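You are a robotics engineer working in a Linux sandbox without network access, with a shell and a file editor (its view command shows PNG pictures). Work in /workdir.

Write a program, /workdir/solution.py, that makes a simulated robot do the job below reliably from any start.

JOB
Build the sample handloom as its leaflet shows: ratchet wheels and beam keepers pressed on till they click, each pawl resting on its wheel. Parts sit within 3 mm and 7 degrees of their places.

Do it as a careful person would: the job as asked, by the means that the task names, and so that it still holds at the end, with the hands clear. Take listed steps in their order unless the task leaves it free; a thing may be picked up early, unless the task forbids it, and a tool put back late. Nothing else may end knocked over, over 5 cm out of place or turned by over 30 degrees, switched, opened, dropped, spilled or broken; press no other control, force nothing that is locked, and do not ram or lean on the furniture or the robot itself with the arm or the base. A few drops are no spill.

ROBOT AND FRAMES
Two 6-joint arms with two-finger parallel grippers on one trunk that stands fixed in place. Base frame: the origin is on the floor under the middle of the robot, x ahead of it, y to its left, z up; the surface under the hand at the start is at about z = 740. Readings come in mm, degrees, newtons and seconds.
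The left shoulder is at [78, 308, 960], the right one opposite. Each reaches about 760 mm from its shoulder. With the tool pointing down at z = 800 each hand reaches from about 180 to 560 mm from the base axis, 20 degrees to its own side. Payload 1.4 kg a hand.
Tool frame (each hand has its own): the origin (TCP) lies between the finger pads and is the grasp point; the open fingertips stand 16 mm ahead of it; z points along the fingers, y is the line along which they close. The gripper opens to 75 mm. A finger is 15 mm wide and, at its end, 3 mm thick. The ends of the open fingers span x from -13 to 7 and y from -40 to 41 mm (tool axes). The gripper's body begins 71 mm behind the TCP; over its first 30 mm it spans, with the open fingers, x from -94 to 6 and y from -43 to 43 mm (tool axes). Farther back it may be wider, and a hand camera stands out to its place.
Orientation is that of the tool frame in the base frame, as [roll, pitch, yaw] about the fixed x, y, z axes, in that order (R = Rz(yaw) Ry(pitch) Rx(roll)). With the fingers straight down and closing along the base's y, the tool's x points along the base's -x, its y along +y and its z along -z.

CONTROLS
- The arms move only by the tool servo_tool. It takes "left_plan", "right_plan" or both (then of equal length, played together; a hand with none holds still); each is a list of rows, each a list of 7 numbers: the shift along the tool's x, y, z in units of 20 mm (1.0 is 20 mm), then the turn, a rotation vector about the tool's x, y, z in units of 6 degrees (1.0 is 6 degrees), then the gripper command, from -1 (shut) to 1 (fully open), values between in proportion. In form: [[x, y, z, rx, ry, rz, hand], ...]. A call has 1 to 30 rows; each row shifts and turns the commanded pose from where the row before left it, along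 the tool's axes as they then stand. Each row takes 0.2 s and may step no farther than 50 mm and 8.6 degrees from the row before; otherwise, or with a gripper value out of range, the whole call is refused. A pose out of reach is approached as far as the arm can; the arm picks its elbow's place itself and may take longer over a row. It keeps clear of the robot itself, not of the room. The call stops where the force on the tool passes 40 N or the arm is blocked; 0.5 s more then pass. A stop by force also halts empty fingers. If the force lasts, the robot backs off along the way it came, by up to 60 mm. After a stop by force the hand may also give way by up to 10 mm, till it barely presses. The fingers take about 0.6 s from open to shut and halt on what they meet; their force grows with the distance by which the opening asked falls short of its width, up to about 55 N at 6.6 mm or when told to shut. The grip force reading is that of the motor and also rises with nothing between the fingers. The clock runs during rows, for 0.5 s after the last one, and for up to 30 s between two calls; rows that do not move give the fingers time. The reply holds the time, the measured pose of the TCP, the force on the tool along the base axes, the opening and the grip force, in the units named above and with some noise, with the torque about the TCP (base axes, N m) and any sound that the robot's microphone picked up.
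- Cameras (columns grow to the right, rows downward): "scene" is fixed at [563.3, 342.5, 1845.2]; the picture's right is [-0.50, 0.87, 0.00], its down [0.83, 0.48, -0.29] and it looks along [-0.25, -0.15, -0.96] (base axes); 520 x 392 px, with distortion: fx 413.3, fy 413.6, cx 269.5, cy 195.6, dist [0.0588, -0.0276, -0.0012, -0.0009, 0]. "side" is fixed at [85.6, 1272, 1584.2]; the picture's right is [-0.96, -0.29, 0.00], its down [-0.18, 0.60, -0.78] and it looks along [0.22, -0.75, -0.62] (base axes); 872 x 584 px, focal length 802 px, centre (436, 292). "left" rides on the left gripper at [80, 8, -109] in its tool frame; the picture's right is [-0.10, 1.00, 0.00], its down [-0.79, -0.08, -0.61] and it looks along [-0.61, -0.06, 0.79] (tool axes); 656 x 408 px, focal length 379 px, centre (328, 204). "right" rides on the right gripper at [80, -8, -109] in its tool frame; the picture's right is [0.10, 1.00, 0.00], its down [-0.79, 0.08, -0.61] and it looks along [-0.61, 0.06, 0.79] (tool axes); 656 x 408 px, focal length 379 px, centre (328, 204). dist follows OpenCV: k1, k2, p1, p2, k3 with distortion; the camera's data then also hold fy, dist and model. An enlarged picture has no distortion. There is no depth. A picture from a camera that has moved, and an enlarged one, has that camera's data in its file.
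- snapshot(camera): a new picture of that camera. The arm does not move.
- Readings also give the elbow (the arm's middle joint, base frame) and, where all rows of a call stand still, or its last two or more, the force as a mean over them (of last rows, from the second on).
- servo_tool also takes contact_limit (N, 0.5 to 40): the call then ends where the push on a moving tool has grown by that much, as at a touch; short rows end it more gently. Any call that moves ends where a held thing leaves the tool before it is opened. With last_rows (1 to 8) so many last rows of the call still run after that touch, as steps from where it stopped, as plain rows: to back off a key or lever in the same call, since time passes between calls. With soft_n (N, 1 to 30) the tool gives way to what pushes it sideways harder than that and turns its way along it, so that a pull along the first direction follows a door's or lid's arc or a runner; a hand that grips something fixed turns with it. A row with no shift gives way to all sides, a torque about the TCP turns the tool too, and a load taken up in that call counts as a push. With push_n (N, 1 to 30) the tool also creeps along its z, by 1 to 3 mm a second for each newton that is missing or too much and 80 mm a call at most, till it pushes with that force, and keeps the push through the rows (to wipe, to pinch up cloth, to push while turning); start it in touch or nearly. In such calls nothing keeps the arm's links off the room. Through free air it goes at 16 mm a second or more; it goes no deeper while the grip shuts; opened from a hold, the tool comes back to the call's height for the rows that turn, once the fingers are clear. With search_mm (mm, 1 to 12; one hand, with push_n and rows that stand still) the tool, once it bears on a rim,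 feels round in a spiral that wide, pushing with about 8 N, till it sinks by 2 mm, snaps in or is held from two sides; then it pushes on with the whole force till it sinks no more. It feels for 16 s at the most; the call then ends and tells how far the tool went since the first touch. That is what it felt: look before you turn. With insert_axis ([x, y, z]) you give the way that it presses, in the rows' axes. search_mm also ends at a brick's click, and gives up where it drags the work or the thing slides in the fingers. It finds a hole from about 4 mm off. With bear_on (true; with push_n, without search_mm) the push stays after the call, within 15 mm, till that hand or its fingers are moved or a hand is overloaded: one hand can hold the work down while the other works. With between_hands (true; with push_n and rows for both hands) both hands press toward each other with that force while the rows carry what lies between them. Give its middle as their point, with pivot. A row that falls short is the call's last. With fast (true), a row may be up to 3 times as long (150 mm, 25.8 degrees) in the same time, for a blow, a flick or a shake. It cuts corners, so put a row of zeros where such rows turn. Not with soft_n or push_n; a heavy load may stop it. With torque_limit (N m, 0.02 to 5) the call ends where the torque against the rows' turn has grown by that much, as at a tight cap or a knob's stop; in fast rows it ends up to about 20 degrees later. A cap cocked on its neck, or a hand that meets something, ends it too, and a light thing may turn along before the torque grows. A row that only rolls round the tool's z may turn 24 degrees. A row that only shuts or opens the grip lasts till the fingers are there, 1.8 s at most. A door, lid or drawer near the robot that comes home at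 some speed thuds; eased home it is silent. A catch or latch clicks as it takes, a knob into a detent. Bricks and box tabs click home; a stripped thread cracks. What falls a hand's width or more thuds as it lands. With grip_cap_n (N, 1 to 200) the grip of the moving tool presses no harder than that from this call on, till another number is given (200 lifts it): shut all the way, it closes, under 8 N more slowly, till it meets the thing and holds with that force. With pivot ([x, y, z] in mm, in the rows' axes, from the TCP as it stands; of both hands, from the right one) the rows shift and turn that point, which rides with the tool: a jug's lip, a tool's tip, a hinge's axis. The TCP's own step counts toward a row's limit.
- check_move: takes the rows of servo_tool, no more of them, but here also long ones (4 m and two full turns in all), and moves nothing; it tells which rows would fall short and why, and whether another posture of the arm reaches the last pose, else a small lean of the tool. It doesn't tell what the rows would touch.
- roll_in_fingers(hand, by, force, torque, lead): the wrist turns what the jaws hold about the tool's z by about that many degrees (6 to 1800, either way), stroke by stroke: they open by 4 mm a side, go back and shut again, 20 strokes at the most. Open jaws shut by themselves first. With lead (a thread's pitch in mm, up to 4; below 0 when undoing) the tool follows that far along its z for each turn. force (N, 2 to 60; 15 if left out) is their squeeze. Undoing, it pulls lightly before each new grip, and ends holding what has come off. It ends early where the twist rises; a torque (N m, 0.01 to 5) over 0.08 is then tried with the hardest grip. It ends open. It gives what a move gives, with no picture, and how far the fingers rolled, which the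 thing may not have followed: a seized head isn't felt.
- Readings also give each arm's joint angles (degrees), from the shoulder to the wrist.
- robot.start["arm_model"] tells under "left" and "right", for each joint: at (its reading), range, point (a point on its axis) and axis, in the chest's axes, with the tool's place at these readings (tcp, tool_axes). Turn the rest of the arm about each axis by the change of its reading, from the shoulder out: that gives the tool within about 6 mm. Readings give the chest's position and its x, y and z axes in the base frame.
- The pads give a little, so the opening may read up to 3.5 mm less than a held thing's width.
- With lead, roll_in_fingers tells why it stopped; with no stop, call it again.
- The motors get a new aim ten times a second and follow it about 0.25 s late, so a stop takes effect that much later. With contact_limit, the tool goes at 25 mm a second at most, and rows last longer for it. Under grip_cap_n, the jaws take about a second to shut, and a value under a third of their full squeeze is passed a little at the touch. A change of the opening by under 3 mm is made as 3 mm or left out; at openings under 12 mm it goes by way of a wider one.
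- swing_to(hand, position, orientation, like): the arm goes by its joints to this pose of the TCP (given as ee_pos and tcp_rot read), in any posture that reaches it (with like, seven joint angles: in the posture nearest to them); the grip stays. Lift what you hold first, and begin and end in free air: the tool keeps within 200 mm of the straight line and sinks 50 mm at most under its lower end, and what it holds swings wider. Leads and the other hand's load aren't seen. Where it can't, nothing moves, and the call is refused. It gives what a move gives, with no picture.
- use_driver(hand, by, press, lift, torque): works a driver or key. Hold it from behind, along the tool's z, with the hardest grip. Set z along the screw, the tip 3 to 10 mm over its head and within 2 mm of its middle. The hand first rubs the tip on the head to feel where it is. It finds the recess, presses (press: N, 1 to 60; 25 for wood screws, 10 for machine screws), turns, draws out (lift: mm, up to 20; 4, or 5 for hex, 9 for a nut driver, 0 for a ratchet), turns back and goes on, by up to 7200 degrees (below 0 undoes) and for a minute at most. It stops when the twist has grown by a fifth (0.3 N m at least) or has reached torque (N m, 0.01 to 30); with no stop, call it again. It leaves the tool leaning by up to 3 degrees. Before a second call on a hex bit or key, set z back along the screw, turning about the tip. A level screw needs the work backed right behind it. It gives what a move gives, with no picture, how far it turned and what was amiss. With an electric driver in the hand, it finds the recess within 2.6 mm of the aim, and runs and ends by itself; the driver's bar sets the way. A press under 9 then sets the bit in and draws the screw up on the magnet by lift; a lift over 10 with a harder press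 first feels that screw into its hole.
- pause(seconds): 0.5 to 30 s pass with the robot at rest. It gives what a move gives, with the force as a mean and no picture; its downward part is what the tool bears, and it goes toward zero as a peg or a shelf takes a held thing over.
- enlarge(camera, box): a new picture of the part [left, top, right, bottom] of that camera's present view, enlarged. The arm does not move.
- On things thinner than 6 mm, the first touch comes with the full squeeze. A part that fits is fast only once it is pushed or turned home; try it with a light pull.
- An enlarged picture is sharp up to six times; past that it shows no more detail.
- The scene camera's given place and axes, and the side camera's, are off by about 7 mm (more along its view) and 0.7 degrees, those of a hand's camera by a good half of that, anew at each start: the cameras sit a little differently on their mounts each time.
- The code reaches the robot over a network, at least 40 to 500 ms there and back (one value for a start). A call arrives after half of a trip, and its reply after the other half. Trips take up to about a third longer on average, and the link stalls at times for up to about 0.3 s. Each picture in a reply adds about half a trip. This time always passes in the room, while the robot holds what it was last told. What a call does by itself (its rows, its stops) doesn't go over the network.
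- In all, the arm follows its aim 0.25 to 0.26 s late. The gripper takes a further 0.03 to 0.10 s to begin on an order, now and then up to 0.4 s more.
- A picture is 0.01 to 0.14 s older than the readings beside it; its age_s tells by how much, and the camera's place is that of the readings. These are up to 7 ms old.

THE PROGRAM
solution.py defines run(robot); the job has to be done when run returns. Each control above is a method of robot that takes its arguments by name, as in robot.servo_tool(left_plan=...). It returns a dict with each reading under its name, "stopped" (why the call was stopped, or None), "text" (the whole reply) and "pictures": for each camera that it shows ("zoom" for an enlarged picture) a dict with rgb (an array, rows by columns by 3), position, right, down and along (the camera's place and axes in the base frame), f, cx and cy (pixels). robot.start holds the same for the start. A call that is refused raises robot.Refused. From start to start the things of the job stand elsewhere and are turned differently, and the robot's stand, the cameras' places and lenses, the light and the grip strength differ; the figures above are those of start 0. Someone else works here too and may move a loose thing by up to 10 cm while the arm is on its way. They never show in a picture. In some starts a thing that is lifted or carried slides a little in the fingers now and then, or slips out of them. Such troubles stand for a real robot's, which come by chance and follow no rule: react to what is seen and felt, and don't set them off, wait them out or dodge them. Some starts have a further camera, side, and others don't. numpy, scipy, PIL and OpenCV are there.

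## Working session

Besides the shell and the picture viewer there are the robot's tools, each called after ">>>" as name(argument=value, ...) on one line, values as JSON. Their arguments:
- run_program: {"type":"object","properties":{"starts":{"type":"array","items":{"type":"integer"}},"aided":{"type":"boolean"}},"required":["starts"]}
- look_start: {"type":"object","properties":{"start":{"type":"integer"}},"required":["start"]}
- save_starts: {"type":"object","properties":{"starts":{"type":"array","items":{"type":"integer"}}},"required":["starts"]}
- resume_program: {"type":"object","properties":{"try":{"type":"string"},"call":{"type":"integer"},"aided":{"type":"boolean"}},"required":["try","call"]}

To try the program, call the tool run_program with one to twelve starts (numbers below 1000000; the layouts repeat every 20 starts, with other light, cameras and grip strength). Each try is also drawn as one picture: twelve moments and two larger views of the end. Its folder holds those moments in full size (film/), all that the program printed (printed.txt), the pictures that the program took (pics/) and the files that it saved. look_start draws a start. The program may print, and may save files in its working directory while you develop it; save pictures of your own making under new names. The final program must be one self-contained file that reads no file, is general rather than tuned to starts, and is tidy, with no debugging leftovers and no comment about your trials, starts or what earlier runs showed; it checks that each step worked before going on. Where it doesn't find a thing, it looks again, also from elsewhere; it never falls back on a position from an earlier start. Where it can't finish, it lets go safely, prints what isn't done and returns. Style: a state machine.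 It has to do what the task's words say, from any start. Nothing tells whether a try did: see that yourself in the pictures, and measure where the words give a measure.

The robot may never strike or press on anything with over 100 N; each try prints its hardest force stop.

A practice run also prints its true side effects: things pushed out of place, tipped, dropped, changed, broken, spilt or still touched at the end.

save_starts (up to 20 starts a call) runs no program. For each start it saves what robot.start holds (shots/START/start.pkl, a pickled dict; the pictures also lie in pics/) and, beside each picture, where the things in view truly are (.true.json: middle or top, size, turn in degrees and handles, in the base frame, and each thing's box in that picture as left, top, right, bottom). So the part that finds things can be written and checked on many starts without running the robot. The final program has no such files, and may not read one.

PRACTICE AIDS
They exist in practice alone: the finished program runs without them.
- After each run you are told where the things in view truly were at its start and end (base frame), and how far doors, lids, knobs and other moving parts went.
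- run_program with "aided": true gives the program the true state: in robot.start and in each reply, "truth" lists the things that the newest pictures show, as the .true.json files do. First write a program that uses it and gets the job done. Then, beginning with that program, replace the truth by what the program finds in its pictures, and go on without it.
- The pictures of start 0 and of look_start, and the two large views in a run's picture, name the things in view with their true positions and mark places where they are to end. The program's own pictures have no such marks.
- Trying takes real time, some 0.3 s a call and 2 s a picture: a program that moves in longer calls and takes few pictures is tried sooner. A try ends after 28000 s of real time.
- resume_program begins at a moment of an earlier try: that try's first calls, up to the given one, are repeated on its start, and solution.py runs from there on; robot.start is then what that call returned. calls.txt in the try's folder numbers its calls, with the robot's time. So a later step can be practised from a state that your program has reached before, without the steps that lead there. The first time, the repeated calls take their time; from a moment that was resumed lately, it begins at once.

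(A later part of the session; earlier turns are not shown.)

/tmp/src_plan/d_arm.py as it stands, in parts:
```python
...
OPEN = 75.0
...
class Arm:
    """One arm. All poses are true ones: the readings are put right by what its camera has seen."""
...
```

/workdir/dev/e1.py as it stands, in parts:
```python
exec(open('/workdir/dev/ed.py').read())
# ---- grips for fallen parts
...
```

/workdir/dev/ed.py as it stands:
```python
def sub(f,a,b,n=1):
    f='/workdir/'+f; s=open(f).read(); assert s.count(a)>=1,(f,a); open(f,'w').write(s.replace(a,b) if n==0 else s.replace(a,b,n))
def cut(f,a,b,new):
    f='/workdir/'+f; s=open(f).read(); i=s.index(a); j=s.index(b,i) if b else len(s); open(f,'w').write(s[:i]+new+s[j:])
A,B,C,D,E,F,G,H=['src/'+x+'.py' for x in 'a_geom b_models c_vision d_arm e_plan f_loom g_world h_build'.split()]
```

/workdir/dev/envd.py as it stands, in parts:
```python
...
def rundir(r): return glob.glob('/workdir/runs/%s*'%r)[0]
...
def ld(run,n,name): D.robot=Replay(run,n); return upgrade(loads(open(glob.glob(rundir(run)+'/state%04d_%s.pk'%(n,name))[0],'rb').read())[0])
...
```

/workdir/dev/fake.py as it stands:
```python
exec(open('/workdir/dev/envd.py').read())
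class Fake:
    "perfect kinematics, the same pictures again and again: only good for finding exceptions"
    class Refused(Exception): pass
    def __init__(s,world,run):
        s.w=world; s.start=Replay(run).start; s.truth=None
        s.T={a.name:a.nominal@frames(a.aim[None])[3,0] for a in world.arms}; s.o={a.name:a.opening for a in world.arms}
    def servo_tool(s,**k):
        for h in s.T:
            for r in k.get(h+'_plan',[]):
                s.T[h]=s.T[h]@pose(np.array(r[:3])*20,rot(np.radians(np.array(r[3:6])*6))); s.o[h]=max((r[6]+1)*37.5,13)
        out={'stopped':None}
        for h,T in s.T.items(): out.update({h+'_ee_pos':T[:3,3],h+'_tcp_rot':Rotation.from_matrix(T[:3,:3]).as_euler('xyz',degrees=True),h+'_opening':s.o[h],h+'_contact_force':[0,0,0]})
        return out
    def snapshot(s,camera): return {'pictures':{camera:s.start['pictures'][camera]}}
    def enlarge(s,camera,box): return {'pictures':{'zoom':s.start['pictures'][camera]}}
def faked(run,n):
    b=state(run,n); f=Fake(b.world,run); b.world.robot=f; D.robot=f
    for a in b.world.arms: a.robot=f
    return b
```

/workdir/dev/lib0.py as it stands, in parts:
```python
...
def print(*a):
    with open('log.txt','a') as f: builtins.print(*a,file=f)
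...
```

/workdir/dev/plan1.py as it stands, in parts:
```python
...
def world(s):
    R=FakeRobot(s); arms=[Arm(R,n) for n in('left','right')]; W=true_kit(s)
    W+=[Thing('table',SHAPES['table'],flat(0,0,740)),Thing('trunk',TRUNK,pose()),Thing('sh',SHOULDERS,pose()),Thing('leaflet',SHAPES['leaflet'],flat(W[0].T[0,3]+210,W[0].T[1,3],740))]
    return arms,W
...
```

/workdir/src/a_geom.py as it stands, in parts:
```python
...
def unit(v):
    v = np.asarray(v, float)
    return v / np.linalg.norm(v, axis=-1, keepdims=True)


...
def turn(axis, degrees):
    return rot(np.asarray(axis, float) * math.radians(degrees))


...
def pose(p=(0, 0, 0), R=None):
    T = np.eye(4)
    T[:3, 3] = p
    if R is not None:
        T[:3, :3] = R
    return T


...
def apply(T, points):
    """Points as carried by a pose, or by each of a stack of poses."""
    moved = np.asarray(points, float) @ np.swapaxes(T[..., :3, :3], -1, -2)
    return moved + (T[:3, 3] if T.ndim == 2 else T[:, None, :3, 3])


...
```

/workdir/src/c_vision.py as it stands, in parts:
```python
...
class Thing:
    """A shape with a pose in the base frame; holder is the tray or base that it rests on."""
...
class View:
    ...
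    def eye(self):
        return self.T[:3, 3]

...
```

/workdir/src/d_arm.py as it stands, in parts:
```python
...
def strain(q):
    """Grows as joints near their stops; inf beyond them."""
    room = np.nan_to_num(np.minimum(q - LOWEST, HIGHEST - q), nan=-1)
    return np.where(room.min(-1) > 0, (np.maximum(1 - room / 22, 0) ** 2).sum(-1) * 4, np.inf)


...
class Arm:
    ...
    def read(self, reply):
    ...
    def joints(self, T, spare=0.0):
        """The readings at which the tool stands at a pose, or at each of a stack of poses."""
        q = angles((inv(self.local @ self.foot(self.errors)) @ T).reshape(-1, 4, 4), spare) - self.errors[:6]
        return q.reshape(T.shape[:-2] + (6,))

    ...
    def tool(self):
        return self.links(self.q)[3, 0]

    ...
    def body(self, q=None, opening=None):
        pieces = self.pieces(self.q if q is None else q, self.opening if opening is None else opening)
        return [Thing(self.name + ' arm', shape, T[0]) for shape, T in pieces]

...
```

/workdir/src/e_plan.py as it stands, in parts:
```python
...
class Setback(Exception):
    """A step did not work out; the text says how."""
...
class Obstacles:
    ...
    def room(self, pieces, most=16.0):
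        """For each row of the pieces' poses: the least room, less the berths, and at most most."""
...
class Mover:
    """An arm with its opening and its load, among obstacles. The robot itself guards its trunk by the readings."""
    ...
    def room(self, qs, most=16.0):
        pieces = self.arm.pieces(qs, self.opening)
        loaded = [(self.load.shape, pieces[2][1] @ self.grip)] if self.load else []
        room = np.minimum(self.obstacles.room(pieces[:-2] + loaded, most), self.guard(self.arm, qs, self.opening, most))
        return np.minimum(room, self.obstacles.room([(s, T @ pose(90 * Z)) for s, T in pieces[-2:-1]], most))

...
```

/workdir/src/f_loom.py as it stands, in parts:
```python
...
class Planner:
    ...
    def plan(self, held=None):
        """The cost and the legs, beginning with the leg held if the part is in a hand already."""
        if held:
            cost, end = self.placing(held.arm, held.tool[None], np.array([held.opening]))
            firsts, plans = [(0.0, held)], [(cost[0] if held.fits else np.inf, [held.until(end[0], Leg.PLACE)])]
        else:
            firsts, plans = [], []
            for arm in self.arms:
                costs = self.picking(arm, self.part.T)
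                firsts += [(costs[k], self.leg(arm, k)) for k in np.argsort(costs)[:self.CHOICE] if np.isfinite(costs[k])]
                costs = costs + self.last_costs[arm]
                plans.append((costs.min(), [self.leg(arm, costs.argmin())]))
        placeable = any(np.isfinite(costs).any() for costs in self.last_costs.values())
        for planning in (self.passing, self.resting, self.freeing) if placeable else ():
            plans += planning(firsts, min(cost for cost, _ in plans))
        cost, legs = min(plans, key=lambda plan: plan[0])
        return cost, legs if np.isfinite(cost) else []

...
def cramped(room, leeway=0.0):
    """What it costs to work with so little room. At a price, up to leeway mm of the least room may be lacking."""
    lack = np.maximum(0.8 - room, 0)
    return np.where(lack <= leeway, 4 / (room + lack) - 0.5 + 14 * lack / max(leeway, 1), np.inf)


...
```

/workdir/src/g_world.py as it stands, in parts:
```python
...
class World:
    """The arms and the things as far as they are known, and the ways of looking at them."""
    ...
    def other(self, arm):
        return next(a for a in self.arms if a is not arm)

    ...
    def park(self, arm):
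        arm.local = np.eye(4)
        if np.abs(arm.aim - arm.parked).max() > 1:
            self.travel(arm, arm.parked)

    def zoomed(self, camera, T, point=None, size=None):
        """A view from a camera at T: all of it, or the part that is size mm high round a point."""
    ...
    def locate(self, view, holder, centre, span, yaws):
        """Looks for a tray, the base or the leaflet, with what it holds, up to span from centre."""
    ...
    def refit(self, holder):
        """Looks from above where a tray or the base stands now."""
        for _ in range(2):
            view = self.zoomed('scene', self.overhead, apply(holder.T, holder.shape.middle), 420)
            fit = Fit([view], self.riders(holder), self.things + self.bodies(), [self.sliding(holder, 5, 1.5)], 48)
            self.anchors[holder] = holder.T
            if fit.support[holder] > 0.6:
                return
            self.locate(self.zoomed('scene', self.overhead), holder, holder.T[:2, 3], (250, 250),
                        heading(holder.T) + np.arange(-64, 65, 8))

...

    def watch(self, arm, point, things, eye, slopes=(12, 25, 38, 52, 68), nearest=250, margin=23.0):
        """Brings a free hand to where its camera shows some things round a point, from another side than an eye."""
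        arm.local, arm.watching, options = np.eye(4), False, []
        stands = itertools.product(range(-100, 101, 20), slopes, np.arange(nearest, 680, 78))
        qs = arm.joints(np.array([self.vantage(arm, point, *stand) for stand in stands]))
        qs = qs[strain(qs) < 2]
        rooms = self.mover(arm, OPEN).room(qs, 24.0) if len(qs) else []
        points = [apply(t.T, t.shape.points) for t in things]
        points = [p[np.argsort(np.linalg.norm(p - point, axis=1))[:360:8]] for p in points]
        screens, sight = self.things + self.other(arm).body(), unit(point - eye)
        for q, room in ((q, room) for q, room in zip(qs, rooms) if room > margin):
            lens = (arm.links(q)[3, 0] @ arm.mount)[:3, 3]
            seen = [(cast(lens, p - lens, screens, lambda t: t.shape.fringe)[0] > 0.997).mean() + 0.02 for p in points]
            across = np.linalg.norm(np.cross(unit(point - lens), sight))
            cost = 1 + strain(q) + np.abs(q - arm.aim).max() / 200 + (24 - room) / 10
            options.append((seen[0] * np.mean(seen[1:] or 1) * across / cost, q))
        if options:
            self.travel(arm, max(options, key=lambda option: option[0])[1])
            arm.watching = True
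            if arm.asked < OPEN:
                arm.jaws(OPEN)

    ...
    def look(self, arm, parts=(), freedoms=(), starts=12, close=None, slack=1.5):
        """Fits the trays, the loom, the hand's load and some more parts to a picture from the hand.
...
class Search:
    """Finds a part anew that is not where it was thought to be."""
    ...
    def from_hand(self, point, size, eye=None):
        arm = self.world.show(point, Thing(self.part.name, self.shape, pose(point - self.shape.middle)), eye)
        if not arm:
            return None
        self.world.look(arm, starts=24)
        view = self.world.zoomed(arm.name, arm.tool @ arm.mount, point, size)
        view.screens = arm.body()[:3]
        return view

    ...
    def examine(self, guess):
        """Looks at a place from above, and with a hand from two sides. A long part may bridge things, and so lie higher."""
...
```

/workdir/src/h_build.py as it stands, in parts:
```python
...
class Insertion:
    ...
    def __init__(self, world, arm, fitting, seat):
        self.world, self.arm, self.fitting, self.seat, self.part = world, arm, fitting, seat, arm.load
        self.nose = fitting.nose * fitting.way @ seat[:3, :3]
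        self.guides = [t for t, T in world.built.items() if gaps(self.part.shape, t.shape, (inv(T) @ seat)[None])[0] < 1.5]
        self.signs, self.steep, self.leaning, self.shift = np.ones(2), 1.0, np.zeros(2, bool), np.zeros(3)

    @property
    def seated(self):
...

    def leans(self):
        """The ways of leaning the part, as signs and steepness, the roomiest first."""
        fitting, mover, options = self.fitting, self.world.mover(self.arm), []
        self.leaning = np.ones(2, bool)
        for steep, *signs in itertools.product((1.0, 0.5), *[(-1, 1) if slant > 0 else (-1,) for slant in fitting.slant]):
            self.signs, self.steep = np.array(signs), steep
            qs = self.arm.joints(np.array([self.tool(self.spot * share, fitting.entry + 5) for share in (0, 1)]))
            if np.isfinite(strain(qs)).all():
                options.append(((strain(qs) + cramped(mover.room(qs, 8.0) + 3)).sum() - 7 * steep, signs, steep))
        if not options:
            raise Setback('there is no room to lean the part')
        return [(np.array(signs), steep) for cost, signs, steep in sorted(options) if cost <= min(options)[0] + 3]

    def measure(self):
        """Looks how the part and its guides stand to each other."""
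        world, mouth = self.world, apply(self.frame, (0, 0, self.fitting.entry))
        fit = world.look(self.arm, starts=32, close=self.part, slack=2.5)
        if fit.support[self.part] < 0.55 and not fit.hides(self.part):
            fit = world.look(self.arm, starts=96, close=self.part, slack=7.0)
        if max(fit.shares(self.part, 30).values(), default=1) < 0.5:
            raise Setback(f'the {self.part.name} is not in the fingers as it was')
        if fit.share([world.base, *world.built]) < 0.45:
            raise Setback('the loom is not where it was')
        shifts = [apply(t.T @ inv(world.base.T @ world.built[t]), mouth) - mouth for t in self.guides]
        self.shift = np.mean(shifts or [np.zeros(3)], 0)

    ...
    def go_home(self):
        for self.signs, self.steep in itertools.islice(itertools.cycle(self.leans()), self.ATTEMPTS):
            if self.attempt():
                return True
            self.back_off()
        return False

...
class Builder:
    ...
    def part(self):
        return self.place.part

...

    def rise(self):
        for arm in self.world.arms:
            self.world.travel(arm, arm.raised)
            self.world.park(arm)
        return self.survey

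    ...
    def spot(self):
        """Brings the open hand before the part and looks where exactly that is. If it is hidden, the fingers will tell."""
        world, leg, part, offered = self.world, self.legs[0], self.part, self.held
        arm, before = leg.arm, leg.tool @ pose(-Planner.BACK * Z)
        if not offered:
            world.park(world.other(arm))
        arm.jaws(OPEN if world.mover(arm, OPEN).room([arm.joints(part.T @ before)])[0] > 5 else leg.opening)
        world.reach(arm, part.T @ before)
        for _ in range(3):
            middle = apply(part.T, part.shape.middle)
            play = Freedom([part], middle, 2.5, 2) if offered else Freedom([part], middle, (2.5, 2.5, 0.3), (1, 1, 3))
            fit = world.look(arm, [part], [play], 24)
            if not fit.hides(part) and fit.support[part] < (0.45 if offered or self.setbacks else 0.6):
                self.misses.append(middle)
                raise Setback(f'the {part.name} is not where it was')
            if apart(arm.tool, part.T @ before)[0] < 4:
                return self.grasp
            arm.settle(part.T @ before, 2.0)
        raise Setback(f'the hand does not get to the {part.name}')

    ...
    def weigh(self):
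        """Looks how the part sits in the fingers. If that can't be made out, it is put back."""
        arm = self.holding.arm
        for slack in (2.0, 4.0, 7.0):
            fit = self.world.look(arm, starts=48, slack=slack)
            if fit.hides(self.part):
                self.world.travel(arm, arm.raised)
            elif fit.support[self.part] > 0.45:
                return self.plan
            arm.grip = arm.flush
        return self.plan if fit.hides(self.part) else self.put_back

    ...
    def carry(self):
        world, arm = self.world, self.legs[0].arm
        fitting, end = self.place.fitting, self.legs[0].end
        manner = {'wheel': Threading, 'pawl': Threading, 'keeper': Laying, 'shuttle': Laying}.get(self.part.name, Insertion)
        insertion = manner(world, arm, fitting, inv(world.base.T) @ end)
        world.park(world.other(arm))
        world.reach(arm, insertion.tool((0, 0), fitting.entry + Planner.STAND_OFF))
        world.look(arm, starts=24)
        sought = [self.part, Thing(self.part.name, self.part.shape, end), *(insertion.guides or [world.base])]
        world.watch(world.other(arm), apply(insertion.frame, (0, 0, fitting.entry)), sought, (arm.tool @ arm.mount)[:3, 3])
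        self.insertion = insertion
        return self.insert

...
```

```bash
cd /workdir; python3 - <<'E'
exec(open('/workdir/dev/ed.py').read())
cut(H,"    def leans(self):","    def measure(self):",'''    def choose_leans(self):
        """Keeps the ways of leaning the part, as signs and steepness, the roomiest first. Tells the arm's postures in them."""
        fitting, mover, options = self.fitting, self.world.mover(self.arm), []
        home, self.leaning = self.arm.joints(self.tool((0, 0), fitting.short), 15.0), np.ones(2, bool)
        for steep, *signs in itertools.product((1.0, 0.5), *[(-1, 1) if slant > 0 else (-1,) for slant in fitting.slant]):
            self.signs, self.steep = np.array(signs), steep
            qs = self.arm.joints(np.array([self.tool(self.spot * share, fitting.entry + 5) for share in (0, 1)]))
            if np.isfinite(strain(qs)).all():
                options.append(((strain(qs) + cramped(mover.room(qs, 8.0) + 3)).sum() - 7 * steep, signs, steep, qs[1]))
        if not options:
            raise Setback('there is no room to lean the part')
        options = [option for option in sorted(options) if option[0] <= min(options)[0] + 3]
        self.leans = [(np.array(signs), steep) for _, signs, steep, _ in options]
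        return [q for *_, q in options + [(home,)] if np.isfinite(q).all()]

''')
sub(H,"itertools.cycle(self.leans())","itertools.cycle(self.leans)")
sub(H,"        self.signs, self.steep, self.leaning, self.shift = np.ones(2), 1.0, np.zeros(2, bool), np.zeros(3)\n","        self.signs, self.steep, self.leaning, self.shift = np.ones(2), 1.0, np.zeros(2, bool), np.zeros(3)\n        self.leans = []\n")
sub(H,"""        world.look(arm, starts=24)
        sought =""","""        self.confirm(world.look(arm, starts=24))
        sought =""")
sub(H,"""        world.watch(world.other(arm), apply(insertion.frame, (0, 0, fitting.entry)), sought, (arm.tool @ arm.mount)[:3, 3])
""","""        world.watch(world.other(arm), apply(insertion.frame, (0, 0, fitting.entry)), sought, (arm.tool @ arm.mount)[:3, 3],
                    avoiding=[t for q in insertion.choose_leans() for t in arm.body(q)])
""")
sub(G,"def watch(self, arm, point, things, eye, slopes=(12, 25, 38, 52, 68), nearest=250, margin=23.0):","def watch(self, arm, point, things, eye, slopes=(12, 25, 38, 52, 68), nearest=250, margin=23.0, avoiding=()):")
sub(G,"""        rooms = self.mover(arm, OPEN).room(qs, 24.0) if len(qs) else []
""","""        rooms = Mover(arm, [*screens, *avoiding], OPEN).room(qs, 24.0) if len(qs) else []
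""")
sub(G,"""        screens, sight = self.things + self.other(arm).body(), unit(point - eye)
""","")
sub(G,"""        arm.local, arm.watching, options = np.eye(4), False, []
""","""        arm.local, arm.watching, options = np.eye(4), False, []
        screens, sight = self.things + self.other(arm).body(), unit(point - eye)
""")
sub(H,"""    def rise(self):""","""    def confirm(self, fit):
        \"\"\"A tray or the base may have been moved since it was last seen.\"\"\"
        for holder in self.world.holders:
            if fit.count[holder] > 100 and fit.support[holder] < 0.25 and self.setbacks < 3:
                raise Setback(f'the {holder.name} is not where it was')

    def rise(self):""")
sub(H,"""            fit = world.look(arm, [part], [play], 24)
""","""            fit = world.look(arm, [part], [play], 24)
            self.confirm(fit)
""")
sub(H,"""            fit = self.world.look(arm, starts=48, slack=slack)
""","""            fit = self.world.look(arm, starts=48, slack=slack)
            self.confirm(fit)
""")
sub(G,"""                return
            self.locate(self.zoomed('scene', self.overhead), holder,""","""                return
            for arm in self.arms:
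                self.park(arm)
            self.locate(self.zoomed('scene', self.overhead), holder,""")
E
sed -n 36,75p src/e_plan.py
cat > dev/t.py <<'E'
exec(open('/workdir/dev/envd.py').read())
D.quiet=True
for run in sys.argv[1:]:
  out=[]
  for f in sorted(glob.glob(rundir(run)+'/state*_insert.pk')):
    n=int(os.path.basename(f)[5:9]); b=ld(run,n,'insert'); w=b.world; I=b.insertion; arm=I.arm; o=w.other(arm); was=o.watching; q0=o.q
    o.q=o.aim=o.parked; got=[]
    World.travel=lambda s,a,q: got.append(q); Arm.jaws=lambda *a,**k:None
    sought=[b.part,Thing(b.part.name,b.part.shape,b.legs[0].end),*(I.guides or [w.base])]
    t0=time.time(); ps=I.choose_leans(); gh=[t for q in ps for t in arm.body(q)]
    w.watch(o,apply(I.frame,(0,0,I.fitting.entry)),sought,(arm.tool@arm.mount)[:3,3],avoiding=gh)
    old=Mover(o,gh,OPEN).room([q0],40.)[0] if was else 99
    out.append('%s%s%s%s'%(b.part.name[:2],'+' if was else '-','+' if got else '-','' if old>23 else '(%.0f)'%old))
  print(run,' '.join(out),'%.1f'%(time.time()-t0),flush=True)
E
(python3 dev/t.py 053_start123 051_start77 051_start86 051_start98 > v/o1.txt 2>&1 & python3 dev/t.py $(ls runs | grep 051_ | grep -vE "77|86|98" | head -6) > v/o2.txt 2>&1; wait); cat v/o1.txt v/o2.txt
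```

```text
        room = np.full(len(pieces[0][1]), most)
        for shape, poses in pieces:
            corners = apply(poses, list(itertools.product(*zip(shape.low, shape.high))))
            local = apply(self.into, corners.reshape(-1, 3)).reshape(len(self.shapes), -1, 8, 3)
            theirs = apply(np.linalg.inv(poses), self.middles)
            far = np.maximum(np.maximum(self.lows[:, None] - local.max(2), local.min(2) - self.highs[:, None]).max(-1),
                             (np.maximum(shape.low - theirs, theirs - shape.high).max(-1) - self.reaches).T)
            berths = self.berths + shape.berth
            for k in np.argsort(far.min(1)):
                rows = np.flatnonzero(far[k] - berths[k] < np.where(room > -3, room, -np.inf))
                if len(rows):
                    room[rows] = np.minimum(room[rows], gaps(shape, self.shapes[k], self.into[k] @ poses[rows]) - berths[k])
        return room


class Mover:
    """An arm with its opening and its load, among obstacles. The robot itself guards its trunk by the readings."""

    GUARDED = Obstacles([Thing('trunk', TRUNK, pose())])

    def __init__(self, arm, things, opening, load=None, grip=None):
        self.arm, self.opening, self.load, self.grip = arm, opening, load, grip
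        self.obstacles = Obstacles([t for t in things if t is not load])

    @classmethod
    def guard(cls, arm, qs, opening, most=16.0):
        return cls.GUARDED.room(hand_pieces(arm.nominal @ frames(np.asarray(qs))[3], opening), most + 3) - 3

    def room(self, qs, most=16.0):
        pieces = self.arm.pieces(qs, self.opening)
        loaded = [(self.load.shape, pieces[2][1] @ self.grip)] if self.load else []
        room = np.minimum(self.obstacles.room(pieces[:-2] + loaded, most), self.guard(self.arm, qs, self.opening, most))
        return np.minimum(room, self.obstacles.room([(s, T @ pose(90 * Z)) for s, T in pieces[-2:-1]], most))

    def steps(self, a, b, step, degrees):
        """Rows from a to b by the joints, without a."""
        fine = np.linspace(a, b, 9)
        tools = frames(fine)[3]
        way = np.linalg.norm(np.diff(tools[:, :3, 3], axis=0), axis=1).max()
        turned = max(angle(A.T @ B) for A, B in zip(tools[:-1, :3, :3], tools[1:, :3, :3]))
053_start123 pl++ pi++ po++(1) po++ ra-- ra++ 0.1
051_start77 pl++ pi++ po++ po++ ra++ ra++(21) cl++ wa++ wh++ wh++ ke++ ke++ ke-- ke++ pa++ pa++ he++(16) sh++ 0.1
051_start86 pl++ pi++ po++ po++ ra++ ra++ cl++ wa++ wh++ wh++ ke++(20) ke++ ke++ ke++ pa++ pa++ he++ sh++ 0.1
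051_start98 pl++ pi++ po++ po++ ra++ ra++ cl++ wa++ wh++ wh++ ke++ ke++ ke++ ke++ 0.1
051_start72 pl++ pi++ po++ po++ ra++ ra++ cl++ wa++ wh-- wh++ ke++ ke++ ke++(23) ke++ pa++ pa++ he++ sh++ 0.1
051_start73 pl++ pi++ po++(22) po++(7) ra++ ra++ cl++ wa++ wh++ wh++ ke++ ke-- ke++ ke++ pa++ pa++ he++ sh++ 0.1
051_start78 pl++ pi++ po++ po++ ra++ ra++ cl++ wa++ wh++ wh++ ke++ ke++ ke++ ke++ pa++ pa++ he++ sh++ 0.1
051_start79 pl++ pi++ po++ po++ ra++ ra++ cl++ wa++ wh++ wh+- ke++ ke-- ke++ ke++ pa++ pa++ he++ sh++ 0.1
051_start87 pl++ pi++ 0.1
051_start89 pl++ pi++ po++ po++ ra++ ra++ cl++ wa++ wh++ wh++ ke++ ke++(20) ke++ ke++(13) pa++(20) pa++(21) he++ sh++ 0.1
```

```bash
cd /workdir; cat > dev/t.py <<'E'
exec(open('/workdir/dev/fake.py').read())
D.quiet=True
def go(run,n,name,k=3):
    b=ld(run,n,name); b.swapped=False; f=Fake(b.world,run); b.world.robot=f; D.robot=f
    for a in b.world.arms: a.robot=f
    st=getattr(b,name); out=[]
    for _ in range(k):
        try: st=st(); out.append(st and st.__name__)
        except Setback as e: out.append(str(e)); break
        if not st: break
    print(run,n,name,out,[(l.arm.name,l.ending) for l in b.legs],flush=True); return b
b=go('053_start126',449,'put_back',2)
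b=go('053_start130',685,'plan',1); print(b.swapped,b.part.T[:3,3])
b=go('053_start123',159,'carry',2)
b=go('053_start123',527,'spot',2)
b=go('053_start123',550,'recover',2)
b=ld('053_start137',622,'recover'); s=Search(b.world,b.part,[]); 
Search.from_above=lambda *a: (_ for _ in ()).throw(Setback('x'))
for g in ([389.7,126.4,767.],[364.2,79,767.]):
  try: s.examine(pose(g,turn(Z,4)@turn(X,90)))
  except Setback: print(b.part.T[:3,3])
E
timeout 500 python3 dev/t.py 2>&1 | grep -v "^   \|^    " | tail -20; python3 dev/mk.py "stop=s.setbacks>6 or time.time()-D.t0>4500"; rm -rf src_old14; cp -r src src_old14
```

```text
053_start126 449 put_back ['put_down', 'out of reach'] [('right', 'put back')]
053_start130 685 plan ['plan'] []
True [362.2 559.8 749. ]
053_start123 159 carry ['the base is not where it was'] [('left', 'place')]
053_start123 527 spot ['the base is not where it was'] [('left', 'place')]
053_start123 550 recover ['search', 'the post is not to be found'] [('left', 'place')]
[369.  140.5 832. ]
[360.8  81.8 778.2]
2891 lines
```

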